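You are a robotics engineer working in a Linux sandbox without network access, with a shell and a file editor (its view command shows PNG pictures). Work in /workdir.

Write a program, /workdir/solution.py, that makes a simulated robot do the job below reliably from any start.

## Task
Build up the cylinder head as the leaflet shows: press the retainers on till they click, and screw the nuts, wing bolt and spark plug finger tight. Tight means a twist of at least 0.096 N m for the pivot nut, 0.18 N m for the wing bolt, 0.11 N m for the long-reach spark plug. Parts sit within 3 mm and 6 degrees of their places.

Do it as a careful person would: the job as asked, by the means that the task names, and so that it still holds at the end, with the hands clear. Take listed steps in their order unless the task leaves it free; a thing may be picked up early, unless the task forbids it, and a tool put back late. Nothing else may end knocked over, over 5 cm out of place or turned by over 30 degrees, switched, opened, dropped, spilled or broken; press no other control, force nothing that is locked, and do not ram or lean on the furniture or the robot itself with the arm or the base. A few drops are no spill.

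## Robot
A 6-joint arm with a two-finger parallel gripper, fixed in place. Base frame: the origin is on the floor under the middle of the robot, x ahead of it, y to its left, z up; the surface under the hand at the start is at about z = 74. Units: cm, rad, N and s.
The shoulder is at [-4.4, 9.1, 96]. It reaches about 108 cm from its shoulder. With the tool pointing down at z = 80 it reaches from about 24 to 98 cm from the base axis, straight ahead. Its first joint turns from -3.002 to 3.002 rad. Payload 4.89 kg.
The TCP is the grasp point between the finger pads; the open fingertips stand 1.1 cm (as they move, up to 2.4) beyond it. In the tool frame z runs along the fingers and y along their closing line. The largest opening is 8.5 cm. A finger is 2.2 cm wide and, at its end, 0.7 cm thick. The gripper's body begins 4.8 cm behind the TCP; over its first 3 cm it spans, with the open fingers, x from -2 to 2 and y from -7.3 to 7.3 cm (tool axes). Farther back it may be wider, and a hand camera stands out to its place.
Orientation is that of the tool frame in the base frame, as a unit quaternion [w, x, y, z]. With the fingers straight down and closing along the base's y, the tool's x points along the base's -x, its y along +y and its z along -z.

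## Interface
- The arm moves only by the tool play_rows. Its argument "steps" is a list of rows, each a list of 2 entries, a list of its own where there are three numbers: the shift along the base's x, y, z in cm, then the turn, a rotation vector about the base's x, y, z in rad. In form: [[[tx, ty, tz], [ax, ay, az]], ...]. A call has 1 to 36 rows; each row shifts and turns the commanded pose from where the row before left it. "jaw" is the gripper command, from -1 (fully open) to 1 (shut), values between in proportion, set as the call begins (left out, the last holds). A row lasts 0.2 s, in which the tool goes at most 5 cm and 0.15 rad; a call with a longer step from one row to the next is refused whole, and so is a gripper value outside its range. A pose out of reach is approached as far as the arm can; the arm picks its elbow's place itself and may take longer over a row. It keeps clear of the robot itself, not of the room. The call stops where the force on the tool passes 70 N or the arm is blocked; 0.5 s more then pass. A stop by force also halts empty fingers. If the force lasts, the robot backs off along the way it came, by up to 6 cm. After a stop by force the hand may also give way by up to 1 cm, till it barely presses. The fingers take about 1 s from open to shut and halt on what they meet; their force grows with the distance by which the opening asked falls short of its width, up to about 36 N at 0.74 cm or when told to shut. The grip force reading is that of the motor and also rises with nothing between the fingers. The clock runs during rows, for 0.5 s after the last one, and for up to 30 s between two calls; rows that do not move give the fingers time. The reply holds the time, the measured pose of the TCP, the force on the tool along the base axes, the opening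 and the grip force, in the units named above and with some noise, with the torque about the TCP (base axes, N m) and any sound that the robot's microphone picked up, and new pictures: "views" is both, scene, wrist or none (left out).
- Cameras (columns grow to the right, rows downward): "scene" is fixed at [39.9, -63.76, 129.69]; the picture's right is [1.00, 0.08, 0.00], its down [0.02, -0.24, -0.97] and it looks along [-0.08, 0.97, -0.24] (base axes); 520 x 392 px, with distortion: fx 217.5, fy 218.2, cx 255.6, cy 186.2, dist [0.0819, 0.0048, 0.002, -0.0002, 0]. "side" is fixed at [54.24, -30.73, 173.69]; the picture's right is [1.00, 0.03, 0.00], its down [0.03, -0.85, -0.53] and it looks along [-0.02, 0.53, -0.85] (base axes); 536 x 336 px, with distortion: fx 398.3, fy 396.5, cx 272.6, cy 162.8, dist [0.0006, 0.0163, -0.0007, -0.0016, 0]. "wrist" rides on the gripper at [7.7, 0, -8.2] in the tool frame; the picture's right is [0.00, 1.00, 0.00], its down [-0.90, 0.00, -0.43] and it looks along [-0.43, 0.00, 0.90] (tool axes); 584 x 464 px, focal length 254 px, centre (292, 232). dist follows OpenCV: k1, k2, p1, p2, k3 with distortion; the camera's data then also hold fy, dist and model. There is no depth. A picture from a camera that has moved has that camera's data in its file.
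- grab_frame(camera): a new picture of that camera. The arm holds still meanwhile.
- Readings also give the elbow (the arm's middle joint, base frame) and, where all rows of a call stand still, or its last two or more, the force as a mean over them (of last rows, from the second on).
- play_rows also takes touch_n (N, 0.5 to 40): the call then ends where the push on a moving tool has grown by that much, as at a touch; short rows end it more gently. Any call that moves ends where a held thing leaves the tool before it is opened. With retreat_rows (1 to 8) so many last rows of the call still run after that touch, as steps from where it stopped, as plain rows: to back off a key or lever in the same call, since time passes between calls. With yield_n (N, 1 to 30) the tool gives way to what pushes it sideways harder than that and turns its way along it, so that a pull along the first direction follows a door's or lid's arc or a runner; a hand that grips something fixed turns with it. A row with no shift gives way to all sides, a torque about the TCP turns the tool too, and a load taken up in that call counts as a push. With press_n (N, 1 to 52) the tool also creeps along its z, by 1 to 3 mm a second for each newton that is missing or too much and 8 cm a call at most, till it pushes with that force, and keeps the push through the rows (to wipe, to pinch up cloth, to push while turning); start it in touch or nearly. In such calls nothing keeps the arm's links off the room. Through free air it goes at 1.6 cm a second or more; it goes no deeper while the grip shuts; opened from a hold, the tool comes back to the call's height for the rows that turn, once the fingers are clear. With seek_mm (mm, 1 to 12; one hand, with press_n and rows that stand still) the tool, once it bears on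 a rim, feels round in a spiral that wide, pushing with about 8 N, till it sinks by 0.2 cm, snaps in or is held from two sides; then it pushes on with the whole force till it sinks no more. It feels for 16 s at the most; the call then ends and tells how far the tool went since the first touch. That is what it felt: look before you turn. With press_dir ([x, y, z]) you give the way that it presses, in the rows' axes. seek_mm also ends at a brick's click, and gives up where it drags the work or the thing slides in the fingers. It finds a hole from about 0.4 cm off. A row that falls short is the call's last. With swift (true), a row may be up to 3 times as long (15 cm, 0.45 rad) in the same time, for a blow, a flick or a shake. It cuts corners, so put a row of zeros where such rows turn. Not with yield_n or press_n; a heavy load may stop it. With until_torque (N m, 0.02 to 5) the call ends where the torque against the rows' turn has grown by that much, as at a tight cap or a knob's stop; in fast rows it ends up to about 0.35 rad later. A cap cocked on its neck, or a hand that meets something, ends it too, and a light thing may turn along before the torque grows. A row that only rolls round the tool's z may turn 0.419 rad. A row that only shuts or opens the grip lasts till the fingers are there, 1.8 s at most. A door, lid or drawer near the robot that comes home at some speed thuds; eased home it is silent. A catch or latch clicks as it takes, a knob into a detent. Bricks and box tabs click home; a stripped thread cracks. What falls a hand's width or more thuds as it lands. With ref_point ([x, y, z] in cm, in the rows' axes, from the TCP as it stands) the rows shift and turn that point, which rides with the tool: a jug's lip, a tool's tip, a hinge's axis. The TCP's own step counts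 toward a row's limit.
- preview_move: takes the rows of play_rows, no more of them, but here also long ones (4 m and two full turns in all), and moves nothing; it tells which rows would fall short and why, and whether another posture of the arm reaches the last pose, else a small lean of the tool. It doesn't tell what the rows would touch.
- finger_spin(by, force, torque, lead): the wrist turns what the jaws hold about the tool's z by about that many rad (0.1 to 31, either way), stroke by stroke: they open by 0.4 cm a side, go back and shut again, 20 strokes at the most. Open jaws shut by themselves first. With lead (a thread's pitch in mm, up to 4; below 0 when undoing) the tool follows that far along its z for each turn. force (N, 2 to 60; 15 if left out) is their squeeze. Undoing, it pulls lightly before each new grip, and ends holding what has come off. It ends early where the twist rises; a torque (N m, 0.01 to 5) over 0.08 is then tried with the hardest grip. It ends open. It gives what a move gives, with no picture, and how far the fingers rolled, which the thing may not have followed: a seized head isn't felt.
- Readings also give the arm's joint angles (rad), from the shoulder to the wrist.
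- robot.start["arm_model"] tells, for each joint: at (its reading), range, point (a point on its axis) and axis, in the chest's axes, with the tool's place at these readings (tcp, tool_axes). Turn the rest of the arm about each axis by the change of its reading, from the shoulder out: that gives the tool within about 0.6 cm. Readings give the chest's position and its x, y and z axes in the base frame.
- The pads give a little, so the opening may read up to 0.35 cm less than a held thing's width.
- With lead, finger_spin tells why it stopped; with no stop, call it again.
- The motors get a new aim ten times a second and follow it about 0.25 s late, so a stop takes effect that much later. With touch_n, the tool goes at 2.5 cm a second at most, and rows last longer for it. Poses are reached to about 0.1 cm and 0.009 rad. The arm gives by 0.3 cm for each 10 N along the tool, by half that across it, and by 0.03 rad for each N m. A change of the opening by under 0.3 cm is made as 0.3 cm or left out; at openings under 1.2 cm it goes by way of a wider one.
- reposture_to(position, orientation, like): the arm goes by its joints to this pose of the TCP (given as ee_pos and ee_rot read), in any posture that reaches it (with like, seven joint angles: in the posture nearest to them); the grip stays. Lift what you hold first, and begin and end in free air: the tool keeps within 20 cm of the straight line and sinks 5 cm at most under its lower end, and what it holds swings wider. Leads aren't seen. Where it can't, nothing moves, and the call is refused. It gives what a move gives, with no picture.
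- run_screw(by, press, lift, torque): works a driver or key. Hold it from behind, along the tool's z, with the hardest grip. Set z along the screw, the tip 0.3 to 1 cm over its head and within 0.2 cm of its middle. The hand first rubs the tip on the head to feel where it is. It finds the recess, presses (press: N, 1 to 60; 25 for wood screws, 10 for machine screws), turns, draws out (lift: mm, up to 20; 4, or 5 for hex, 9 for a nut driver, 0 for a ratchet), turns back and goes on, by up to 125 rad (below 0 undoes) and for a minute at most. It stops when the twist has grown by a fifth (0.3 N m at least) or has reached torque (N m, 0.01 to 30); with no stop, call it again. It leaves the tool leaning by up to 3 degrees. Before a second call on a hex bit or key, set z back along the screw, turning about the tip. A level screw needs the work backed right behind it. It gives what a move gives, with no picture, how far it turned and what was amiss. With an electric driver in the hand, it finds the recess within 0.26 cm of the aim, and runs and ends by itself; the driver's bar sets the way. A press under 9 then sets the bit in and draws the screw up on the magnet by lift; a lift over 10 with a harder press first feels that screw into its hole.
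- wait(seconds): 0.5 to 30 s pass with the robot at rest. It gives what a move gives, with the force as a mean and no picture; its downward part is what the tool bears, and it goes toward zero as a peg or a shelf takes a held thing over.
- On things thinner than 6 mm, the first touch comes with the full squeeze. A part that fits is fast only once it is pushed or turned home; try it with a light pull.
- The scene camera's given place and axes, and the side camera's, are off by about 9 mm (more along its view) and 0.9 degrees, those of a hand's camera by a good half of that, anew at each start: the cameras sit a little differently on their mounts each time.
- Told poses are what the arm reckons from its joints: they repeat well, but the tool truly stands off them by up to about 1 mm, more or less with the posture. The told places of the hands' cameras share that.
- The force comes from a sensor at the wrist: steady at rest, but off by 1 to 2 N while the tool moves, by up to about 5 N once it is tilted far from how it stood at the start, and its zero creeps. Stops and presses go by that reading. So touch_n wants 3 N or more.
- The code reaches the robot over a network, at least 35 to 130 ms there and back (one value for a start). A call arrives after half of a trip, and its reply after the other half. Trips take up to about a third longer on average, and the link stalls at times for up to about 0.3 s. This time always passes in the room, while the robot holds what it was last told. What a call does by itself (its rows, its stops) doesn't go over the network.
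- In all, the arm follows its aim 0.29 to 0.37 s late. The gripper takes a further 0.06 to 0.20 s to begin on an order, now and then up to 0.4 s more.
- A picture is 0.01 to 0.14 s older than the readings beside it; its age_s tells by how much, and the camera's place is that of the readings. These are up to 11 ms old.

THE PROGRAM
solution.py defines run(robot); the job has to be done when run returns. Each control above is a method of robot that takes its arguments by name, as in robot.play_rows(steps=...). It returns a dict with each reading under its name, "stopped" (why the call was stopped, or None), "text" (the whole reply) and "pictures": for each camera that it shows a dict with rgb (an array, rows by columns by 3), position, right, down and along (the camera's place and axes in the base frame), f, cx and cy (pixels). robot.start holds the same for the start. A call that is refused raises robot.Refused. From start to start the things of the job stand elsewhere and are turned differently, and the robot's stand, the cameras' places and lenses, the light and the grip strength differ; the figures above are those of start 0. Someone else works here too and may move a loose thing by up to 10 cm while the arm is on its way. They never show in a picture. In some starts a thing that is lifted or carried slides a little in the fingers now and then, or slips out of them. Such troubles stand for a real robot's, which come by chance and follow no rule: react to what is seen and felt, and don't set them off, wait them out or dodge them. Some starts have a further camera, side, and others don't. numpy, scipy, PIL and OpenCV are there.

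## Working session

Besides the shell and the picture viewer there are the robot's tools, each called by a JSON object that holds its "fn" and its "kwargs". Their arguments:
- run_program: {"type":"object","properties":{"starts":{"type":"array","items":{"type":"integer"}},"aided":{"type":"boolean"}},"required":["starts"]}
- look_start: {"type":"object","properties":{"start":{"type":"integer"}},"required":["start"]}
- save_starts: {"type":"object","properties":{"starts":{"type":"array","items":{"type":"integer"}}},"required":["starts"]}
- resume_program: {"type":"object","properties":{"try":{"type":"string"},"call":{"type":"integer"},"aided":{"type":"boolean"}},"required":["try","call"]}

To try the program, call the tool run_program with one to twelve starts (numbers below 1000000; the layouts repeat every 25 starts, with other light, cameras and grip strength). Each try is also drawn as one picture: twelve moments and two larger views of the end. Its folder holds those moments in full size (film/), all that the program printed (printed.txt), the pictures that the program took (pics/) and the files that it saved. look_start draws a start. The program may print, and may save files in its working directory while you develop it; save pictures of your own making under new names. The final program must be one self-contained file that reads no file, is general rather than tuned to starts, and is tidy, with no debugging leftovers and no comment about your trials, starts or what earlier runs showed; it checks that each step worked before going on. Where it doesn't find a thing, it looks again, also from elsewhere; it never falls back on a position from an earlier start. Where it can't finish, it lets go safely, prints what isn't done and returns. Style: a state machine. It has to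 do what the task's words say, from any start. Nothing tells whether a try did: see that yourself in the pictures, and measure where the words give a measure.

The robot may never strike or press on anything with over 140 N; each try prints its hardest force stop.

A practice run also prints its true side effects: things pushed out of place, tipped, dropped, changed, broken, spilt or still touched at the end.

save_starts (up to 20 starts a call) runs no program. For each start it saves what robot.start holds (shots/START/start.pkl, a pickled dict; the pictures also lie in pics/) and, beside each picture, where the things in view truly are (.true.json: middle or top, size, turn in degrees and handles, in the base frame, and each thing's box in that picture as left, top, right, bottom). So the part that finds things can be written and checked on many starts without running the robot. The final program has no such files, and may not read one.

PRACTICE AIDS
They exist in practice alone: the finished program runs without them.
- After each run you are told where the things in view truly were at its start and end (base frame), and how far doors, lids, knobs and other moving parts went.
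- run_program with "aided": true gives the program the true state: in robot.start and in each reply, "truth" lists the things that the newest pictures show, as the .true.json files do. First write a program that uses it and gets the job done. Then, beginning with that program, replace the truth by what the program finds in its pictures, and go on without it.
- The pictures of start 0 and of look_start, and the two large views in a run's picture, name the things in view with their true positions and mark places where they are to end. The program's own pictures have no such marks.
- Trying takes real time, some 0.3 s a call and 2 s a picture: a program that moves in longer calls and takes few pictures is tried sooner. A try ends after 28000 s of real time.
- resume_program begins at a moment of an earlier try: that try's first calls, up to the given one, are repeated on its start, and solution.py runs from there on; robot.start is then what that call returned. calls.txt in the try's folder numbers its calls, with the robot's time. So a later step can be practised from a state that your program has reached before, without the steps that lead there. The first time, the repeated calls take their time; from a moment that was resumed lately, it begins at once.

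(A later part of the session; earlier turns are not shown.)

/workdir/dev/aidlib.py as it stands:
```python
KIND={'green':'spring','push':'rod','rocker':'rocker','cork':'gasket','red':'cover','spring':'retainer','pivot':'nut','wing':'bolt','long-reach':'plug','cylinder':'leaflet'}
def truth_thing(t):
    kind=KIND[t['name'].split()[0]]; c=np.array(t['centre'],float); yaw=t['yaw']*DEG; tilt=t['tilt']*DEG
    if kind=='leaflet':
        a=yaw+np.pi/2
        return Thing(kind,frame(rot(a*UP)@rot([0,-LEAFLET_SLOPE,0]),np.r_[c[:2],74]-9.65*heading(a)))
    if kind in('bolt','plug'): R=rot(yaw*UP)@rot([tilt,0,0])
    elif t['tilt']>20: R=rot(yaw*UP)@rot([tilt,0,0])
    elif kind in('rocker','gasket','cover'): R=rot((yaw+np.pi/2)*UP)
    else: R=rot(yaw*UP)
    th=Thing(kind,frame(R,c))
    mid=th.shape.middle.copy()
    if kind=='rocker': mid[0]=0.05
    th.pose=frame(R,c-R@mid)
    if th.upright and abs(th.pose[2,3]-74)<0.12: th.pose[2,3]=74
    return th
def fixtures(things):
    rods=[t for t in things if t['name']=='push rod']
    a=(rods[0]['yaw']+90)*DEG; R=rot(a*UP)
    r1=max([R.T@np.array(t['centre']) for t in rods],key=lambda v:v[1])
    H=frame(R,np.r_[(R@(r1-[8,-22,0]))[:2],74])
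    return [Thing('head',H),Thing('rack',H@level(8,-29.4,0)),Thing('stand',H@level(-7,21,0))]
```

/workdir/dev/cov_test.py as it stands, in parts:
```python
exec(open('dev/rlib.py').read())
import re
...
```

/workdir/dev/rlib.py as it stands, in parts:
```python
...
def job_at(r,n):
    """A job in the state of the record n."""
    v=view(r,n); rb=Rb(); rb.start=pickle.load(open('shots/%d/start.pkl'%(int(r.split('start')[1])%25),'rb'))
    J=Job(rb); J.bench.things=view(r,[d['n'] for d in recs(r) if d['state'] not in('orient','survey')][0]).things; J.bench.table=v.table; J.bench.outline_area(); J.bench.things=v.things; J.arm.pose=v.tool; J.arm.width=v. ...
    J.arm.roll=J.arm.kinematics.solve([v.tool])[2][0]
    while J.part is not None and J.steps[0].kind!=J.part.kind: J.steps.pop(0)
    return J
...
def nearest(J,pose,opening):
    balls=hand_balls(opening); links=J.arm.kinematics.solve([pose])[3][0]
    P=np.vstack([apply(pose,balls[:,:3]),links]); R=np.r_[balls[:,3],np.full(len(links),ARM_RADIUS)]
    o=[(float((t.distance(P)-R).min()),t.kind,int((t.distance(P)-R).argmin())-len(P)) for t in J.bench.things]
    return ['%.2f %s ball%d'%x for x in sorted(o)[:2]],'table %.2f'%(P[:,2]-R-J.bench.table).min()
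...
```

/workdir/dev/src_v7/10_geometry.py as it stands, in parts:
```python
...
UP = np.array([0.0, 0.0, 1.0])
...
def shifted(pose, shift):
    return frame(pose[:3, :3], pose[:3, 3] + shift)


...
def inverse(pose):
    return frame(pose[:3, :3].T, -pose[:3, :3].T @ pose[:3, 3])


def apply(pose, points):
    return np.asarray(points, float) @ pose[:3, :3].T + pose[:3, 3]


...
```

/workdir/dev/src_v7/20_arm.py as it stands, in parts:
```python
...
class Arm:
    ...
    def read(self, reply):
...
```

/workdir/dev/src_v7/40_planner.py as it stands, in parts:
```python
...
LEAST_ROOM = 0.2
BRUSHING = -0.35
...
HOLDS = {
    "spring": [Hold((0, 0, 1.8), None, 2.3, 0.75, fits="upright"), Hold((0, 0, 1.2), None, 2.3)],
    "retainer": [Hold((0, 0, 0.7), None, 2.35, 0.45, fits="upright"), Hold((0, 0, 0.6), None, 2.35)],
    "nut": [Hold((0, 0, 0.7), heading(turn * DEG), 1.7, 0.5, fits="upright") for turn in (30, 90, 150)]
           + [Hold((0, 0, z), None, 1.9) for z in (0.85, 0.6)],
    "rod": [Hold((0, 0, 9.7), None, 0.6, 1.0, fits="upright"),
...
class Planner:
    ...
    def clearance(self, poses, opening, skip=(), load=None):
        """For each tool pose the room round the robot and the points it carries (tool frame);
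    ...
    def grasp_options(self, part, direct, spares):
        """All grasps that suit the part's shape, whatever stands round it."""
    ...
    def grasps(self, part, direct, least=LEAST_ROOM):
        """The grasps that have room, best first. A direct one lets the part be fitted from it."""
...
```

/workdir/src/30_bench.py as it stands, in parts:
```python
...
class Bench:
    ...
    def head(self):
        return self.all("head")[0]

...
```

{"fn": "run_program", "kwargs": {"starts": [1150,1152,1154,1157,1162,1163,1169,1173], "aided": true}}

```text
start 1150: the program ran to its end; ended at 975 s after 349 calls; force stops 0; side effects: none; picture: runs/054_start1150/film.png
truly, at the start (base frame, cm): green valve spring middle [75.7, 4.5, 75.2], turned 123.0 degrees; push rod middle [75.0, 29.7, 79.2], turned -45.0 degrees; rocker arm middle [62.8, 48.8, 74.7], turned -51.0 degrees; green valve spring middle [35.9, 28.8, 75.2], turned -144.0 degrees; push rod middle [78.1, 26.5, 79.2], turned -45.0 degrees; rocker arm middle [68.6, 42.4, 74.7], turned 113.0 degrees; cork cover gasket middle [33.3, 50.0, 75.5], turned -46.0 degrees; red rocker cover middle [39.6, 67.1, 78.0], turned 28.0 degrees; spring retainer middle [66.8, 20.0, 74.5], turned -3.0 degrees; pivot nut middle [68.6, 26.3, 74.6], turned 177.0 degrees; spring retainer middle [65.8, 30.2, 74.5], turned -15.0 degrees; pivot nut middle [72.4, 22.2, 74.6], turned -101.0 degrees; wing bolt middle [90.0, 22.8, 74.7], turned 177.0 degrees; long-reach spark plug middle [81.7, 6.2, 75.0], turned -138.0 degrees
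truly, at the end (base frame, cm): green valve spring middle [75.7, 4.5, 75.2], turned 123.0 degrees; push rod middle [75.0, 29.7, 79.2], turned -45.0 degrees; rocker arm middle [62.8, 48.8, 74.7], turned -51.0 degrees; green valve spring middle [35.9, 28.8, 75.2], turned -144.0 degrees; push rod middle [78.1, 26.5, 79.2], turned -45.0 degrees; rocker arm middle [68.6, 42.4, 74.7], turned 113.0 degrees; cork cover gasket middle [53.8, 39.6, 84.1], turned 135.0 degrees; red rocker cover middle [53.8, 39.6, 88.3], turned -45.0 degrees; spring retainer middle [66.8, 20.0, 74.5], turned -3.0 degrees; pivot nut middle [68.6, 26.3, 74.6], turned 177.0 degrees; spring retainer middle [65.8, 30.2, 74.5], turned -15.0 degrees; pivot nut middle [72.4, 22.2, 74.6], turned -101.0 degrees; wing bolt middle [90.0, 22.8, 74.7], turned 177.0 degrees; long-reach spark plug middle [81.7, 6.2, 75.0], turned -138.0 degrees; cylinder head leaflet middle [76.7, 57.1, 87.3], turned -45.0 degrees
left 0 calls 349 cpu 116 rss 362 |

start 1152: the program ran to its end; ended at 957 s after 337 calls; force stops 0; side effects: head gasket is still touched; picture: runs/054_start1152/film.png
truly, at the start (base frame, cm): green valve spring middle [79.4, -42.8, 75.2], turned 48.0 degrees; push rod middle [69.0, -27.0, 79.2], turned -90.0 degrees; rocker arm middle [45.3, -17.0, 74.7], turned 118.0 degrees; green valve spring middle [73.1, -4.9, 75.2], turned -130.0 degrees; push rod middle [69.0, -31.5, 79.2], turned -90.0 degrees; rocker arm middle [61.2, -24.1, 74.7], turned 93.0 degrees; cork cover gasket middle [54.0, 16.0, 75.5], turned -90.0 degrees; red rocker cover middle [76.7, 23.7, 78.0], turned 103.0 degrees; spring retainer middle [53.5, -22.1, 74.5], turned 133.0 degrees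; pivot nut middle [51.0, -31.8, 74.6], turned -88.0 degrees; spring retainer middle [58.0, -38.2, 74.5], turned -149.0 degrees; pivot nut middle [36.8, -19.3, 74.6], turned 73.0 degrees; wing bolt middle [57.9, -59.2, 74.7], turned -139.0 degrees; long-reach spark plug middle [46.1, -46.0, 75.0], turned -77.0 degrees
truly, at the end (base frame, cm): green valve spring middle [79.4, -42.8, 75.2], turned 48.0 degrees; push rod middle [69.0, -27.0, 79.2], turned -90.0 degrees; rocker arm middle [45.3, -17.0, 74.7], turned 118.0 degrees; green valve spring middle [73.1, -4.9, 75.2], turned -130.0 degrees; push rod middle [69.0, -31.5, 79.2], turned -90.0 degrees; rocker arm middle [61.2, -24.1, 74.7], turned 93.0 degrees; cork cover gasket middle [57.3, -4.9, 84.7], turned 90.0 degrees; red rocker cover middle [76.7, 23.7, 78.0], turned 103.0 degrees; spring retainer middle [53.5, -22.1, 74.5], turned 133.0 degrees; pivot nut middle [51.0, -31.8, 74.6], turned -88.0 degrees; spring retainer middle [58.0, -38.2, 74.5], turned -149.0 degrees; pivot nut middle [36.8, -19.3, 74.6], turned 73.0 degrees; wing bolt middle [57.9, -59.2, 74.7], turned -139.0 degrees; long-reach spark plug middle [46.1, -46.0, 75.0], turned -77.0 degrees; cylinder head leaflet middle [88.5, -10.0, 87.3], turned -85.0 degrees
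Traceback (most recent call last):
  File "solution.py", line 2169, in fetch
    self.lift()
    ~~~~~~~~~^^
  File "solution.py", line 2175, in lift
    for shift in self.planner.lifts(self.part, self.held):
                 ~~~~~~~~~~~~~~~~~~^^^^^^^^^^^^^^^^^^^^^^
  File "solution.py", line 859, in lifts
    return sorted([4 * UP] + slanting * part.askew, key=rubbing)
                             ~~~~~~~~~^~~~~~~~~~~~
TypeError: can't multiply sequence by non-int of type 'numpy.bool'
left 2 calls 337 cpu 119 rss 365 |

start 1154: the program ran to its end; ended at 795 s after 269 calls; force stops 0; side effects: none; picture: runs/054_start1154/film.png
truly, at the start (base frame, cm): green valve spring middle [50.0, 64.5, 75.2], turned 147.0 degrees; push rod middle [64.3, 40.3, 79.2], turned -45.0 degrees; rocker arm middle [68.2, 21.9, 74.7], turned 65.0 degrees; green valve spring middle [59.9, 46.2, 75.2], turned 112.0 degrees; push rod middle [67.5, 37.1, 79.2], turned -45.0 degrees; rocker arm middle [41.3, 30.7, 74.7], turned -103.0 degrees; cork cover gasket middle [23.3, 60.1, 75.5], turned -45.0 degrees; red rocker cover middle [35.4, 69.7, 78.0], turned 25.0 degrees; spring retainer middle [51.9, 25.4, 74.5], turned -97.0 degrees; pivot nut middle [70.0, 14.6, 74.6], turned -90.0 degrees; spring retainer middle [62.6, 27.5, 74.5], turned -71.0 degrees; pivot nut middle [80.1, 41.9, 74.6], turned -135.0 degrees; wing bolt middle [55.4, 36.6, 74.7], turned 125.0 degrees; long-reach spark plug middle [66.6, 32.6, 75.0], turned 35.0 degrees
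truly, at the end (base frame, cm): green valve spring middle [50.0, 64.5, 75.2], turned 147.0 degrees; push rod middle [64.3, 40.3, 79.2], turned -45.0 degrees; rocker arm middle [68.2, 21.9, 74.7], turned 65.0 degrees; green valve spring middle [59.9, 46.2, 75.2], turned 112.0 degrees; push rod middle [67.5, 37.1, 79.2], turned -45.0 degrees; rocker arm middle [41.3, 30.7, 74.7], turned -103.0 degrees; cork cover gasket middle [46.0, 51.4, 84.1], turned 126.0 degrees; red rocker cover middle [35.4, 69.7, 78.0], turned 25.0 degrees; spring retainer middle [51.9, 25.4, 74.5], turned -97.0 degrees; pivot nut middle [70.0, 14.6, 74.6], turned -90.0 degrees; spring retainer middle [62.6, 27.5, 74.5], turned -71.0 degrees; pivot nut middle [80.1, 41.9, 74.6], turned -135.0 degrees; wing bolt middle [55.4, 36.6, 74.7], turned 125.0 degrees; long-reach spark plug middle [66.6, 32.6, 75.0], turned 35.0 degrees; cylinder head leaflet middle [65.7, 69.9, 87.3], turned -45.0 degrees
Not done, as the cover gasket cannot be taken where it is: cover gasket, rocker cover
left 2 calls 269 cpu 135 rss 354 |

start 1157: the program ran to its end; ended at 1638 s after 530 calls; force stops 0; side effects: none; picture: runs/054_start1157/film.png
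truly, at the start (base frame, cm): green valve spring middle [60.2, 37.8, 75.2], turned -6.0 degrees; push rod middle [75.0, 43.8, 79.2], turned -45.0 degrees; rocker arm middle [60.8, 63.6, 74.7], turned 72.0 degrees; green valve spring middle [64.7, 42.4, 75.2], turned -140.0 degrees; push rod middle [78.1, 40.7, 79.2], turned -45.0 degrees; rocker arm middle [72.5, 27.8, 74.7], turned -108.0 degrees; cork cover gasket middle [33.8, 63.9, 75.5], turned -41.0 degrees; red rocker cover middle [47.6, 71.6, 78.0], turned 169.0 degrees; spring retainer middle [45.3, 45.5, 74.5], turned 33.0 degrees; pivot nut middle [76.9, 54.7, 74.6], turned 174.0 degrees; spring retainer middle [70.5, 53.7, 74.5], turned -131.0 degrees; pivot nut middle [50.8, 41.2, 74.6], turned -9.0 degrees; wing bolt middle [53.7, 19.7, 74.7], turned -136.0 degrees; long-reach spark plug middle [55.9, 25.8, 75.0], turned 59.0 degrees
truly, at the end (base frame, cm): green valve spring middle [60.2, 37.8, 75.2], turned -6.0 degrees; push rod middle [75.0, 43.8, 79.2], turned -45.0 degrees; rocker arm middle [60.8, 63.6, 74.7], turned 72.0 degrees; green valve spring middle [64.7, 42.4, 75.2], turned -140.0 degrees; push rod middle [78.1, 40.7, 79.2], turned -45.0 degrees; rocker arm middle [72.5, 27.8, 74.7], turned -108.0 degrees; cork cover gasket middle [54.9, 54.9, 84.6], turned 135.0 degrees; red rocker cover middle [47.6, 71.6, 78.0], turned 169.0 degrees; spring retainer middle [45.3, 45.5, 74.5], turned 33.0 degrees; pivot nut middle [76.9, 54.7, 74.6], turned 174.0 degrees; spring retainer middle [70.5, 53.7, 74.5], turned -131.0 degrees; pivot nut middle [50.8, 41.2, 74.6], turned -9.0 degrees; wing bolt middle [53.7, 19.7, 74.7], turned -136.0 degrees; long-reach spark plug middle [55.9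, 25.8, 75.0], turned 59.0 degrees; cylinder head leaflet middle [76.3, 73.4, 87.3], turned -45.0 degrees
Not done, as the fingers met something beside the cover gasket: cover gasket, rocker cover
left 2 calls 530 cpu 205 rss 353 |

start 1162: the program ran to its end; ended at 422 s after 139 calls; force stops 0; side effects: head gasket is still touched; picture: runs/054_start1162/film.png
truly, at the start (base frame, cm): green valve spring middle [70.6, 49.1, 75.2], turned 11.0 degrees; push rod middle [75.0, 36.8, 79.2], turned -45.0 degrees; rocker arm middle [82.2, 23.6, 74.7], turned 71.0 degrees; green valve spring middle [46.6, 39.3, 75.2], turned 139.0 degrees; push rod middle [78.1, 33.6, 79.2], turned -45.0 degrees; rocker arm middle [82.0, 12.1, 74.7], turned -3.0 degrees; cork cover gasket middle [34.2, 56.8, 75.5], turned -47.0 degrees; red rocker cover middle [38.4, 72.4, 78.0], turned 146.0 degrees; spring retainer middle [63.6, 53.5, 74.5], turned 115.0 degrees; pivot nut middle [77.5, 39.1, 74.6], turned -28.0 degrees; spring retainer middle [74.9, 5.2, 74.5], turned 16.0 degrees; pivot nut middle [85.5, 4.8, 74.6], turned 139.0 degrees; wing bolt middle [52.1, 24.0, 74.7], turned 90.0 degrees; long-reach spark plug middle [72.1, 23.6, 75.0], turned 14.0 degrees
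truly, at the end (base frame, cm): green valve spring middle [70.6, 49.1, 75.2], turned 11.0 degrees; push rod middle [75.0, 36.8, 79.2], turned -45.0 degrees; rocker arm middle [82.2, 23.6, 74.7], turned 71.0 degrees; green valve spring middle [46.6, 39.3, 75.2], turned 139.0 degrees; push rod middle [78.1, 33.6, 79.2], turned -45.0 degrees; rocker arm middle [82.0, 12.1, 74.7], turned -3.0 degrees; cork cover gasket middle [55.9, 48.8, 84.7], turned 167.0 degrees; red rocker cover middle [38.4, 72.4, 78.0], turned 146.0 degrees; spring retainer middle [63.6, 53.5, 74.5], turned 115.0 degrees; pivot nut middle [77.5, 39.1, 74.6], turned -28.0 degrees; spring retainer middle [74.9, 5.2, 74.5], turned 16.0 degrees; pivot nut middle [85.5, 4.8, 74.6], turned 139.0 degrees; wing bolt middle [52.1, 24.0, 74.7], turned 90.0 degrees; long-reach spark plug middle [72.1, 23.6, 75.0], turned 14.0 degrees; cylinder head leaflet middle [76.3, 66.4, 87.3], turned -45.0 degrees
Traceback (most recent call last):
  File "solution.py", line 2169, in fetch
    self.lift()
    ~~~~~~~~~^^
  File "solution.py", line 2175, in lift
    for shift in self.planner.lifts(self.part, self.held):
                 ~~~~~~~~~~~~~~~~~~^^^^^^^^^^^^^^^^^^^^^^
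  File "solution.py", line 859, in lifts
    return sorted([4 * UP] + slanting * part.askew, key=rubbing)
                             ~~~~~~~~~^~~~~~~~~~~~
TypeError: can't multiply sequence by non-int of type 'numpy.bool'
left 2 calls 139 cpu 66 rss 375 |

start 1163: the program ran to its end; ended at 419 s after 140 calls; force stops 0; side effects: head gasket is still touched; picture: runs/054_start1163/film.png
truly, at the start (base frame, cm): green valve spring middle [73.9, 16.1, 75.2], turned 147.0 degrees; push rod middle [82.0, 29.7, 79.2], turned -45.0 degrees; rocker arm middle [61.7, 56.6, 74.7], turned 26.0 degrees; green valve spring middle [53.8, 18.7, 75.2], turned -151.0 degrees; push rod middle [85.2, 26.5, 79.2], turned -45.0 degrees; rocker arm middle [60.2, 12.8, 74.7], turned 12.0 degrees; cork cover gasket middle [41.0, 49.5, 75.5], turned -45.0 degrees; red rocker cover middle [47.2, 28.4, 78.0], turned -99.0 degrees; spring retainer middle [86.2, -0.6, 74.5], turned -100.0 degrees; pivot nut middle [91.6, 27.0, 74.6], turned 146.0 degrees; spring retainer middle [79.0, 5.0, 74.5], turned -25.0 degrees; pivot nut middle [85.7, 10.1, 74.6], turned -144.0 degrees; wing bolt middle [80.1, 39.2, 74.7], turned 1.0 degrees; long-reach spark plug middle [61.2, 22.8, 75.0], turned -172.0 degrees
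truly, at the end (base frame, cm): green valve spring middle [73.9, 16.1, 75.2], turned 147.0 degrees; push rod middle [82.0, 29.7, 79.2], turned -45.0 degrees; rocker arm middle [61.7, 56.6, 74.7], turned 26.0 degrees; green valve spring middle [53.8, 18.7, 75.2], turned -151.0 degrees; push rod middle [85.2, 26.5, 79.2], turned -45.0 degrees; rocker arm middle [60.2, 12.8, 74.7], turned 12.0 degrees; cork cover gasket middle [60.0, 38.4, 84.9], turned 138.0 degrees; red rocker cover middle [47.2, 28.4, 78.0], turned -99.0 degrees; spring retainer middle [86.2, -0.6, 74.5], turned -100.0 degrees; pivot nut middle [91.6, 27.0, 74.6], turned 146.0 degrees; spring retainer middle [79.0, 5.0, 74.5], turned -25.0 degrees; pivot nut middle [85.7, 10.1, 74.6], turned -144.0 degrees; wing bolt middle [80.1, 39.2, 74.7], turned 1.0 degrees; long-reach spark plug middle [61.2, 22.8, 75.0], turned -172.0 degrees; cylinder head leaflet middle [83.3, 59.3, 87.3], turned -45.0 degrees
Traceback (most recent call last):
  File "solution.py", line 2169, in fetch
    self.lift()
    ~~~~~~~~~^^
  File "solution.py", line 2175, in lift
    for shift in self.planner.lifts(self.part, self.held):
                 ~~~~~~~~~~~~~~~~~~^^^^^^^^^^^^^^^^^^^^^^
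  File "solution.py", line 859, in lifts
    return sorted([4 * UP] + slanting * part.askew, key=rubbing)
                             ~~~~~~~~~^~~~~~~~~~~~
TypeError: can't multiply sequence by non-int of type 'numpy.bool'
left 2 calls 140 cpu 67 rss 359 |

start 1169: the program ran to its end; ended at 2341 s after 920 calls; force stops 0; side effects: none; picture: runs/054_start1169/film.png
truly, at the start (base frame, cm): green valve spring middle [68.6, -0.1, 75.2], turned -51.0 degrees; push rod middle [82.0, 29.7, 79.2], turned -45.0 degrees; rocker arm middle [48.1, 33.0, 74.7], turned -29.0 degrees; green valve spring middle [95.7, 23.9, 75.2], turned -167.0 degrees; push rod middle [85.2, 26.5, 79.2], turned -45.0 degrees; rocker arm middle [76.4, 21.5, 74.7], turned -154.0 degrees; cork cover gasket middle [40.7, 50.4, 75.5], turned -42.0 degrees; red rocker cover middle [53.7, 60.3, 78.0], turned -115.0 degrees; spring retainer middle [82.8, 9.8, 74.5], turned 120.0 degrees; pivot nut middle [91.4, 29.2, 74.6], turned -15.0 degrees; spring retainer middle [81.0, 17.0, 74.5], turned -59.0 degrees; pivot nut middle [68.9, 52.1, 74.6], turned 24.0 degrees; wing bolt middle [58.5, 10.8, 74.7], turned 42.0 degrees; long-reach spark plug middle [88.8, 14.0, 75.0], turned -130.0 degrees
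truly, at the end (base frame, cm): green valve spring middle [68.6, -0.1, 75.2], turned -51.0 degrees; push rod middle [82.0, 29.7, 79.2], turned -45.0 degrees; rocker arm middle [48.1, 33.0, 74.7], turned -29.0 degrees; green valve spring middle [95.7, 23.9, 75.2], turned -167.0 degrees; push rod middle [85.2, 26.5, 79.2], turned -45.0 degrees; rocker arm middle [76.4, 21.5, 74.7], turned -154.0 degrees; cork cover gasket middle [61.8, 42.2, 83.9], turned 145.0 degrees; red rocker cover middle [53.7, 60.3, 78.0], turned -115.0 degrees; spring retainer middle [82.8, 9.8, 74.5], turned 120.0 degrees; pivot nut middle [91.4, 29.2, 74.6], turned -15.0 degrees; spring retainer middle [81.0, 17.0, 74.5], turned -59.0 degrees; pivot nut middle [68.9, 52.1, 74.6], turned 24.0 degrees; wing bolt middle [58.5, 10.8, 74.7], turned 42.0 degrees; long-reach spark plug middle [88.8, 14.0, 75.0], turned -130.0 degrees
Not done, as the cover gasket was not found: cover gasket, rocker cover
left 2 calls 920 cpu 142 rss 355 |

start 1173: the program ran to its end; ended at 720 s after 234 calls; force stops 0; side effects: head gasket is still touched; picture: runs/054_start1173/film.png
truly, at the start (base frame, cm): green valve spring middle [54.4, -58.4, 75.2], turned 120.0 degrees; push rod middle [69.0, -37.0, 79.2], turned -90.0 degrees; rocker arm middle [79.4, -54.2, 74.7], turned -78.0 degrees; green valve spring middle [59.0, -34.9, 75.2], turned 164.0 degrees; push rod middle [69.0, -41.5, 79.2], turned -90.0 degrees; rocker arm middle [53.8, -49.9, 74.7], turned -101.0 degrees; cork cover gasket middle [53.8, 5.7, 75.5], turned -84.0 degrees; red rocker cover middle [71.6, 11.4, 78.0], turned 24.0 degrees; spring retainer middle [53.4, -39.9, 74.5], turned -64.0 degrees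; pivot nut middle [66.2, -31.0, 74.6], turned -132.0 degrees; spring retainer middle [41.2, -51.5, 74.5], turned 126.0 degrees; pivot nut middle [77.3, -27.5, 74.6], turned -65.0 degrees; wing bolt middle [44.8, -35.0, 74.7], turned -16.0 degrees; long-reach spark plug middle [73.1, -43.0, 75.0], turned -25.0 degrees
truly, at the end (base frame, cm): green valve spring middle [54.4, -58.4, 75.2], turned 120.0 degrees; push rod middle [69.0, -37.0, 79.2], turned -90.0 degrees; rocker arm middle [79.4, -54.2, 74.7], turned -78.0 degrees; green valve spring middle [59.0, -34.9, 75.2], turned 164.0 degrees; push rod middle [69.0, -41.5, 79.2], turned -90.0 degrees; rocker arm middle [53.8, -49.9, 74.7], turned -101.0 degrees; cork cover gasket middle [59.6, -18.2, 84.2], turned 159.0 degrees; red rocker cover middle [71.6, 11.4, 78.0], turned 24.0 degrees; spring retainer middle [53.4, -39.9, 74.5], turned -64.0 degrees; pivot nut middle [66.2, -31.0, 74.6], turned -132.0 degrees; spring retainer middle [41.2, -51.5, 74.5], turned 126.0 degrees; pivot nut middle [77.3, -27.5, 74.6], turned -65.0 degrees; wing bolt middle [44.8, -35.0, 74.7], turned -16.0 degrees; long-reach spark plug middle [73.1, -43.0, 75.0], turned -25.0 degrees; cylinder head leaflet middle [90.9, -17.0, 87.3], turned -90.0 degrees
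Traceback (most recent call last):
  File "solution.py", line 2169, in fetch
    self.lift()
    ~~~~~~~~~^^
  File "solution.py", line 2175, in lift
    for shift in self.planner.lifts(self.part, self.held):
                 ~~~~~~~~~~~~~~~~~~^^^^^^^^^^^^^^^^^^^^^^
  File "solution.py", line 859, in lifts
    return sorted([4 * UP] + slanting * part.askew, key=rubbing)
                             ~~~~~~~~~^~~~~~~~~~~~
TypeError: can't multiply sequence by non-int of type 'numpy.bool'
left 2 calls 234 cpu 103 rss 386 |
```

```bash
cd /workdir; cat dev/story.sh; for r in 1154 1157 1169; do echo == $r; grep -E "^(DROP|NOTE|IDENT|ASKEW|INSP|PLAN|STOCK)" runs/054_start$r/log.txt | tail -n +3 | cut -c1-130 | awk '{k=$0; gsub(/[-0-9.#]/,"",k); if(c[k]++<4) print}' | head -40; done
```

```text
#!/bin/bash
# story.sh run... : the events round drops and setbacks
for r in "$@"; do echo "--- $r"; awk '/^(DROP|NOTE)/{on=1} on&&/^(DROP|NOTE|STOCK|PLAN|INS |GIVEUP|INSP|CONF .* False|ASKEW|IDENT|Traceback|.*Error)/{print} /^INSP/{on=0}' /workdir/runs/*$r/log.txt | grep -v "heard: thud\|NOTE search" | sed 's/ cpu [0-9.]*//; s/ open [0-9.]*//; s/ MISSING//; s/ rot(.*//; s/ calls//; s/\(\.[0-9]\)[0-9]/\1/g; s/the //g' | uniq | cut -c1-${W:-110} | tr '\n' '|' | sed 's/|DROP/\nDROP/g; s/|/ | /g'; echo; done
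== 1154
PLAN gasket -> seat hold 0 tilt 0 open 2.3 cost 0.0 cpu 0.0
DROP gasket 38/40 from (0.02,-0.04,17.99) lands [('(2.97,-1.20,10.27)', 31)]
NOTE put(gasket): dropped
INSP gasket like 0.00 off(0.00,0.00,0.00) rot(0.00,0.00,0.00) err (-2.95,-1.25,0.00) tilt 0/31 truth [46.0, 51.4, 84.1] y126 t31
NOTE search gasket
ASKEW 0.75 err (-0.23,0.00,0.02) tilt 146/31
IDENT #136 0.67 askew err (-0.16,-0.12,-0.28) tilt 32/31
NOTE fetch(gasket): the cover gasket cannot be taken where it is
IDENT #146 0.70 askew err (-0.14,-0.09,-0.23) tilt 30/31
NOTE fetch(gasket): the cover gasket cannot be taken where it is
IDENT #156 0.70 askew err (-0.14,-0.10,-0.23) tilt 29/31
NOTE fetch(gasket): the cover gasket cannot be taken where it is
IDENT #166 0.70 askew err (-0.13,-0.09,-0.19) tilt 30/31
NOTE fetch(gasket): the cover gasket cannot be taken where it is
== 1157
PLAN gasket -> seat hold 0 tilt 0 open 2.3 cost 0.0 cpu 0.0
DROP gasket 38/41 from (-0.01,-0.06,18.86) lands [('(3.06,-0.09,10.75)', 9)]
NOTE put(gasket): dropped
INSP gasket like 0.00 off(0.00,0.00,0.00) rot(0.00,0.00,0.00) err (-2.23,-2.10,-0.56) tilt 0/9 truth [56.0, 55.8, 84.7] y154 t9
NOTE search gasket
ASKEW 0.65 err (0.25,-0.60,-0.06) tilt 9/9
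IDENT #132 0.76 askew err (0.02,-0.08,-0.09) tilt 8/9
PLAN gasket -> table hold 1 tilt 0 open 1.5 cost 1.7 cpu 0.6
PLAN gasket -> table hold 1 tilt 0 open 1.5 cost 1.7 cpu 0.6
NOTE fetch(gasket): the fingers did not close on the cover gasket
IDENT #148 0.77 askew err (-0.02,-0.05,-0.05) tilt 9/9
PLAN gasket -> table hold 10 tilt 0 open 2.3 cost 2.0 cpu 0.7
PLAN gasket -> table hold 10 tilt 0 open 2.3 cost 2.0 cpu 0.7
IDENT #172 0.83  err (-0.04,-0.04,0.04) tilt 0/0
PLAN gasket -> seat hold 1 tilt 0 open 2.3 cost 0.7 cpu 0.0
PLAN gasket -> seat hold 1 tilt 0 open 2.3 cost 0.6 cpu 0.0
DROP gasket 19/20 from (-0.04,-0.03,18.01) lands [('(-1.46,0.05,10.65)', 6)]
NOTE put(gasket): dropped
INSP gasket like 0.00 off(0.00,0.00,0.00) rot(0.00,0.00,0.00) err (1.07,1.00,-0.46) tilt 0/6 truth [52.7, 52.7, 84.6] y135 t6
NOTE search gasket
ASKEW 0.79 err (0.03,-0.00,-0.09) tilt 6/6
IDENT #231 0.78 askew err (0.02,0.01,-0.09) tilt 5/6
IDENT #254 0.83  err (-0.00,-0.07,0.04) tilt 0/0
PLAN gasket -> seat hold 1 tilt 0 open 2.3 cost 0.8 cpu 0.0
DROP gasket 19/20 from (0.03,-0.03,18.00) lands [('(1.65,0.05,10.65)', 6)]
NOTE put(gasket): dropped
INSP gasket like 0.00 off(0.00,0.00,0.00) rot(0.00,0.00,0.00) err (-1.13,-1.20,-0.46) tilt 0/6 truth [54.9, 54.9, 84.6] y135 t6
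NOTE search gasket
ASKEW 0.78 err (0.01,-0.02,-0.12) tilt 6/6
IDENT #312 0.80 askew err (-0.01,-0.04,-0.13) tilt 6/6
NOTE fetch(gasket): the fingers met something beside the cover gasket
NOTE fetch(gasket): the fingers met something beside the cover gasket
NOTE fetch(gasket): the fingers met something beside the cover gasket
NOTE fetch(gasket): the fingers met something beside the cover gasket
== 1169
PLAN gasket -> seat hold 0 tilt 0 open 2.3 cost 0.0 cpu 0.0
DROP gasket 39/41 from (-0.03,-0.03,18.05) lands [('(2.55,1.14,9.98)', 38)]
NOTE put(gasket): dropped
INSP gasket like 0.00 off(0.00,0.00,0.00) rot(0.00,0.00,0.00) err (-1.00,-2.61,0.24) tilt 0/38 truth [61.8, 42.2, 83.9] y145 t38
NOTE search gasket
ASKEW none
STOCK  MISSING ['gasket']
NOTE search gasket
STOCK  MISSING ['gasket']
NOTE search(gasket): the cover gasket was not found
NOTE search gasket
STOCK  MISSING ['gasket']
NOTE search(gasket): the cover gasket was not found
NOTE search gasket
STOCK  MISSING ['gasket']
NOTE search(gasket): the cover gasket was not found
NOTE search(gasket): the cover gasket was not found
```

```bash
cd /workdir; sed -i 's/sorted(\[4 \* UP\] + slanting \* part.askew, key=rubbing)/sorted([4 * UP] + (slanting if part.askew else []), key=rubbing)/' src/40_planner.py; grep -n "askew" src/40_planner.py; awk '/IDENT #312/{on=1} on' runs/054_start1157/log.txt | head -70 | cut -c1-150; grep -n "MASKS\|== search" runs/054_start1169/log.txt | head -5
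```

```text
212:        """Shifts that take up the held part. If it lies askew it may be hooked on something: then
222:        return sorted([4 * UP] + (slanting if part.askew else []), key=rubbing)
303:            depths = {hold.depth, min(hold.depth, SHALLOW)} if part.askew else {hold.depth}
310:                    awkward += EASY * part.askew if direct else 0.2 * rank + 15 * max(0, 0.3 - depth)
390:        former, tries = (part.pose, part.askew), tries or itertools.count()
394:                part.pose, part.askew = shifted(place.pose, -LET_GO * UP), False
399:                part.pose, part.askew = former
IDENT #312 0.80 askew err (-0.01,-0.04,-0.13) tilt 6/6
== fetch #312 gasket cpu 119 rss 353
PLAN gasket -> table hold 9 tilt 24 open 1.5 cost 6.4 cpu 0.5
    #313 t925 n18 {'jaw': 0.6470588235294117} p(48.40,54.29,91.88) w1.52 f(0.30,0.50,0.60) tq-0.07 r1.66  
    #314 t926 n1 {'views': 'wrist'} p(48.41,54.29,91.90) w1.52 f(0.38,0.44,0.49) tq-0.06 r1.66  
CONF gasket True like 0.82 moved(-0.01,-0.01,0.06) err (-0.02,-0.06,-0.07) tilt 6/6
PLAN gasket -> table hold 8 tilt 24 open 1.5 cost 6.1 cpu 0.4
    #315 t930 n15 {'jaw': 0.6470588235294117} p(54.33,48.36,92.09) w1.52 f(-0.10,-0.80,-0.70) tq-0.04 r1.20  
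    #316 t931 n1 {'views': 'wrist'} p(54.33,48.36,92.09) w1.52 f(-0.22,-0.61,-0.78) tq-0.04 r1.20  
CONF gasket True like 0.88 moved(0.00,0.00,0.00) err (-0.01,-0.05,-0.07) tilt 6/6
PLAN gasket -> table hold 8 tilt 24 open 1.5 cost 6.1 cpu 0.5
    #317 t934 n7 {'jaw': 0.6470588235294117} p(54.31,48.34,91.95) w1.52 f(-0.40,-0.60,-1.10) tq-0.03 r1.20  
    #318 t937 n10 {'touch_n': 4.0} p(54.27,48.33,87.94) w1.52 f(0.00,-0.90,-0.70) tq-0.02 r1.20  
    #319 t939 n7 {'touch_n': 4.0} p(54.28,48.33,87.55) w1.52 f(-1.20,-0.60,-0.90) tq-0.07 r1.20 stopped in row 7: the force on the tool chang 
NOTE fetch(gasket): the fingers met something beside the cover gasket
== recover #319 gasket cpu 121 rss 353
    #320 t940 n1 {'jaw': 0.4541176470588235} p(54.28,48.33,87.55) w2.32 f(-0.89,-0.67,-1.15) tq-0.06 r1.20  
    #321 t942 n8  p(54.33,48.39,92.56) w2.32 f(-0.40,-1.40,-1.10) tq-0.08 r1.20  
== examine #321 gasket cpu 121 rss 353
    #322 t948 n17 {'jaw': -1.0} p(54.90,54.18,98.10) w8.51 f(0.40,-0.20,-0.30) tq-0.03 r2.22  
    #323 t948 n1 {'views': 'wrist'} p(54.89,54.19,98.12) w8.51 f(0.28,-0.22,-0.42) tq-0.02 r2.22  
    #324 t953 n19 {'jaw': -1.0} p(55.52,54.81,98.14) w8.51 f(-0.60,0.10,-0.30) tq-0.02 r0.65  
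    #325 t954 n1 {'views': 'wrist'} p(55.52,54.82,98.13) w8.51 f(-0.67,0.14,-0.34) tq-0.01 r0.65  
    #326 t959 n21 {'jaw': -1.0} p(54.89,55.57,98.09) w8.51 f(-0.50,-0.70,-0.10) tq-0.02 r-0.91  
    #327 t960 n1 {'views': 'wrist'} p(54.90,55.56,98.09) w8.51 f(-0.32,-0.82,-0.16) tq-0.02 r-0.91  
    #328 t965 n20 {'jaw': -1.0} p(54.21,54.81,98.11) w8.51 f(-0.10,0.50,0.30) tq-0.01 r-2.48  
    #329 t966 n1 {'views': 'wrist'} p(54.21,54.81,98.11) w8.51 f(-0.27,0.36,0.34) tq-0.03 r-2.48  
IDENT #329 0.81 askew err (-0.02,-0.05,-0.06) tilt 6/6
== fetch #329 gasket cpu 124 rss 353
PLAN gasket -> table hold 9 tilt 24 open 1.5 cost 6.3 cpu 0.6
    #330 t978 n36 {'jaw': 0.6470588235294117} p(49.73,54.44,95.56) w1.56 f(0.90,0.30,0.40) tq-0.07 r0.71  
    #331 t981 n13 {'jaw': 0.6470588235294117} p(48.39,54.29,91.99) w1.56 f(0.70,0.70,-0.10) tq-0.08 r1.65  
    #332 t982 n1 {'views': 'wrist'} p(48.39,54.29,92.00) w1.56 f(0.57,0.69,0.05) tq-0.09 r1.65  
CONF gasket True like 0.84 moved(0.00,-0.01,-0.01) err (-0.02,-0.06,-0.07) tilt 6/6
PLAN gasket -> table hold 9 tilt 24 open 1.5 cost 6.2 cpu 0.6
    #333 t985 n7 {'jaw': 0.6470588235294117} p(48.39,54.29,91.99) w1.56 f(0.60,0.30,0.40) tq-0.07 r1.65  
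    #334 t988 n10 {'touch_n': 4.0} p(48.43,54.20,88.02) w1.56 f(0.30,0.80,0.00) tq-0.07 r1.65  
    #335 t990 n7 {'touch_n': 4.0} p(48.34,54.18,87.53) w1.56 f(-0.40,-0.50,0.70) tq-0.05 r1.64 stopped in row 7: the force on the tool chang 
NOTE fetch(gasket): the fingers met something beside the cover gasket
== recover #335 gasket cpu 126 rss 353
    #336 t991 n1 {'jaw': 0.44470588235294106} p(48.34,54.18,87.53) w2.36 f(0.01,0.16,0.25) tq-0.06 r1.64  
    #337 t994 n8  p(48.37,54.17,92.46) w2.36 f(1.00,0.30,-0.30) tq-0.12 r1.64  
== examine #337 gasket cpu 126 rss 353
    #338 t999 n17 {'jaw': -1.0} p(54.91,54.15,98.13) w8.51 f(-0.90,0.40,-0.60) tq-0.02 r2.22  
    #339 t1000 n1 {'views': 'wrist'} p(54.89,54.15,98.14) w8.51 f(-0.97,0.44,-0.59) tq-0.03 r2.22  
    #340 t1005 n21 {'jaw': -1.0} p(55.54,54.89,98.09) w8.51 f(-0.10,0.00,-0.70) tq-0.01 r0.66  
    #341 t1006 n1 {'views': 'wrist'} p(55.54,54.89,98.10) w8.51 f(-0.12,-0.07,-0.56) tq-0.01 r0.66  
    #342 t1010 n19 {'jaw': -1.0} p(54.91,55.49,98.10) w8.51 f(0.00,0.00,-0.50) tq-0.01 r-0.91  
    #343 t1011 n1 {'views': 'wrist'} p(54.91,55.50,98.11) w8.51 f(-0.20,0.10,-0.31) tq-0.02 r-0.91  
    #344 t1016 n21 {'jaw': -1.0} p(54.21,54.85,98.08) w8.51 f(-0.50,-0.20,-0.60) tq-0.02 r-2.48  
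    #345 t1017 n1 {'views': 'wrist'} p(54.21,54.85,98.08) w8.51 f(-0.41,-0.32,-0.61) tq-0.02 r-2.48  
IDENT #345 0.81 askew err (-0.02,-0.04,-0.04) tilt 6/6
== fetch #345 gasket cpu 129 rss 353
PLAN gasket -> table hold 8 tilt 24 open 1.5 cost 9.1 cpu 0.8
    #346 t1030 n36 {'jaw': 0.6470588235294117} p(54.26,49.88,95.59) w1.48 f(-1.00,0.10,-0.70) tq-0.03 r0.37  
    #347 t1033 n13 {'jaw': 0.6470588235294117} p(54.26,48.40,92.00) w1.48 f(-1.20,-0.40,-0.80) tq-0.05 r1.20  
    #348 t1034 n1 {'views': 'wrist'} p(54.26,48.40,92.01) w1.48 f(-1.27,-0.45,-0.81) tq-0.06 r1.20  
CONF gasket True like 0.89 moved(-0.00,-0.01,-0.02) err (-0.02,-0.05,-0.06) tilt 6/6
PLAN gasket -> table hold 8 tilt 24 open 1.5 cost 9.1 cpu 0.7
    #349 t1037 n7 {'jaw': 0.6470588235294117} p(54.30,48.31,92.05) w1.48 f(-0.40,-0.30,-0.90) tq-0.02 r1.20  
    #350 t1040 n11 {'touch_n': 4.0} p(54.31,48.38,88.00) w1.48 f(-0.50,-0.70,-0.50) tq-0.04 r1.20  
    #351 t1042 n7 {'touch_n': 4.0} p(54.36,48.41,87.54) w1.48 f(-0.20,0.60,-0.70) tq0.00 r1.20 stopped in row 7: the force on the tool chang 
NOTE fetch(gasket): the fingers met something beside the cover gasket
== recover #351 gasket cpu 130 rss 353
    #352 t1043 n1 {'jaw': 0.46352941176470586} p(54.30,48.40,87.52) w2.28 f(-0.49,-0.33,-1.00) tq-0.04 r1.20  
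    #353 t1045 n8  p(54.29,48.38,92.56) w2.28 f(0.00,-0.50,-1.50) tq-0.04 r1.20  
== examine #353 gasket cpu 130 rss 353
    #354 t1050 n17 {'jaw': -1.0} p(54.85,54.17,98.08) w8.51 f(-0.50,-0.30,-0.30) tq-0.02 r2.23  
    #355 t1051 n1 {'views': 'wrist'} p(54.85,54.17,98.08) w8.51 f(-0.53,-0.28,-0.31) tq-0.01 r2.23  
    #356 t1056 n20 {'jaw': -1.0} p(55.60,54.87,98.13) w8.51 f(-0.60,-0.50,-0.20) tq-0.02 r0.66  
115:== search #95 gasket cpu 45 rss 287
146:MASKS 1 1 0 0 4 2 0 0 4 4 2 1 0 0
149:== search #124 gasket cpu 60 rss 341
211:== search #180 gasket cpu 65 rss 341
273:== search #236 gasket cpu 70 rss 341
```

```bash
cd /workdir; cat > /tmp/t.py <<'E'
exec(open('dev/rlib.py').read())
for r,n in (('054_start1157',314),('054_start1154',146)):
    J=job_at(r,n); p=J.part; p.askew=True; H=inverse(J.bench.head.pose); print(r,apply(H,p.middle),(H@p.pose)[:3,:3])
    for least in (LEAST_ROOM,BRUSHING):
        G=J.planner.grasps(p,False,least); print(least,len(G),[(HOLDS['gasket'].index(g.hold),round(g.cost,1)) for g in G[:12]])
    for i,h in enumerate(HOLDS['gasket']):
        O=[g for g in J.planner.grasp_options(p,False,(1.6,.8)) if g.hold is h]
        if not O: print(i,apply(H@p.pose,h.point),'no options'); continue
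        room=[min(J.planner.clearance([shifted(g.pose,k*UP) for k in (0,1.5,3,5)],g.opening,[p])) for g in O]; g=O[np.argmax(room)]
        print(i,apply(H@p.pose,h.point),len(O),'%.2f'%max(room),g.opening,nearest(J,g.pose,g.opening))
E
python /tmp/t.py
```

```text
054_start1157 [ 1.62  0.03 10.53] [[ 1.  -0.   0.1]
 [ 0.   1.  -0. ]
 [-0.1  0.   1. ]]
0.2 6 [(0, np.float64(1.8)), (0, np.float64(2.1)), (0, np.float64(1.8)), (0, np.float64(2.1)), (9, np.float64(6.4)), (9, np.float64(6.4))]
-0.35 115 [(0, np.float64(2.3)), (0, np.float64(2.3)), (1, np.float64(4.3)), (1, np.float64(4.3)), (2, np.float64(5.2)), (2, np.float64(5.3)), (3, np.float64(5.3)), (4, np.float64(5.3)), (0, np.float64(5.6)), (6, np.float64(5.5)), (7, np.float64(5.5)), (3, np.float64(5.6))]
0 [-3.38  0.02 11.08] 40 0.43 1.5 (['0.41 gasket ball-192', '0.43 head ball-191'], 'table 10.75')
1 [ 6.63  0.03 10.1 ] 40 -0.20 1.5 (['-0.20 head ball-191', '0.38 gasket ball-196'], 'table 9.71')
2 [ 1.62 -5.42 10.51] 40 -0.02 2.3 (['-0.02 head ball-200', '0.80 gasket ball-192'], 'table 9.99')
3 [ 1.61  5.48 10.55] 40 0.02 2.3 (['0.02 head ball-118', '0.80 gasket ball-192'], 'table 10.03')
4 [-1.37 -5.43 10.81] 40 0.14 1.5 (['0.14 head ball-192', '0.40 gasket ball-198'], 'table 10.25')
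5 [-1.37  5.47 10.85] 40 0.12 2.3 (['0.12 head ball-110', '0.41 gasket ball-90'], 'table 10.12')
6 [ 4.61 -5.42 10.22] 40 -0.09 2.3 (['-0.09 head ball-198', '0.56 gasket ball-199'], 'table 9.91')
7 [ 4.6   5.48 10.26] 40 -0.05 2.3 (['-0.05 head ball-116', '0.56 gasket ball-118'], 'table 9.96')
8 [-3.39 -3.28 11.01] 40 0.18 1.5 (['0.18 head ball-114', '0.39 gasket ball-182'], 'table 10.26')
9 [-3.39  3.32 11.04] 40 0.21 1.5 (['0.21 head ball-114', '0.39 gasket ball-190'], 'table 10.28')
10 [ 6.62 -3.27 10.03] 40 -0.21 1.5 (['-0.21 head ball-191', '0.39 gasket ball-196'], 'table 9.71')
11 [ 6.62  3.33 10.05] 40 -0.21 1.5 (['-0.21 head ball-191', '0.12 gasket ball-200'], 'table 9.71')
054_start1154 [ 2.77 -1.17  9.99] [[-0.89 -0.15  0.43]
 [ 0.02 -0.95 -0.31]
 [ 0.46 -0.27  0.85]]
0.2 48 [(8, np.float64(5.9)), (8, np.float64(6.2)), (8, np.float64(5.9)), (0, np.float64(6.7)), (8, np.float64(6.2)), (8, np.float64(6.9)), (8, np.float64(7.0)), (8, np.float64(7.0)), (8, np.float64(7.1)), (0, np.float64(6.7)), (8, np.float64(6.9)), (8, np.float64(7.0))]
-0.35 99 [(8, np.float64(6.2)), (0, np.float64(6.2)), (2, np.float64(6.2)), (8, np.float64(6.2)), (0, np.float64(6.2)), (8, np.float64(7.0)), (8, np.float64(7.0)), (2, np.float64(6.9)), (0, np.float64(7.4)), (8, np.float64(7.0)), (8, np.float64(7.0)), (0, np.float64(7.5))]
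0 [ 7.27 -1.27  7.74] 38 0.44 1.5 (['0.40 gasket ball-182', '0.58 head ball-107'], 'table 6.70')
1 [-1.68 -1.11 12.34] 38 -0.36 2.3 (['-0.36 head ball-193', '0.80 gasket ball-192'], 'table 10.77')
2 [ 3.61  4.01 11.44] 34 0.03 1.5 (['0.03 head ball-101', '0.40 gasket ball-102'], 'table 10.44')
3 [ 1.93 -6.36  8.54] 34 -0.64 2.3 (['-0.64 head ball-199', '0.80 gasket ball-102'], 'table 7.67')
4 [ 6.27  3.97 10.07] 34 0.07 1.5 (['0.07 head ball-111', '0.40 gasket ball-110'], 'table 8.59')
5 [ 4.6  -6.41  7.17] 34 -0.60 1.5 (['-0.60 head ball-181', '0.40 gasket ball-190'], 'table 5.79')
6 [ 0.94  4.06 12.82] 40 -0.34 2.3 (['-0.34 head ball-199', '-0.00 gasket ball-166'], 'table 9.93')
7 [-0.74 -6.31  9.91] 40 -0.08 2.3 (['-0.08 head ball-200', '0.44 gasket ball-171'], 'table 9.05')
8 [7.75 1.89 8.57] 40 0.88 1.5 (['0.40 gasket ball-182', '0.88 head ball-107'], 'table 7.53')
9 [ 6.73 -4.39  6.81] 19 -0.02 1.5 (['0.02 head ball-99', '0.40 gasket ball-182'], 'table 5.79')
10 [-1.19  2.05 13.17] 40 -0.33 1.5 (['-0.33 head ball-117', '0.03 gasket ball-87'], 'table 11.49')
11 [-2.21 -4.23 11.41] 36 0.07 1.5 (['0.07 head ball-199', '0.40 gasket ball-192'], 'table 10.00')
```

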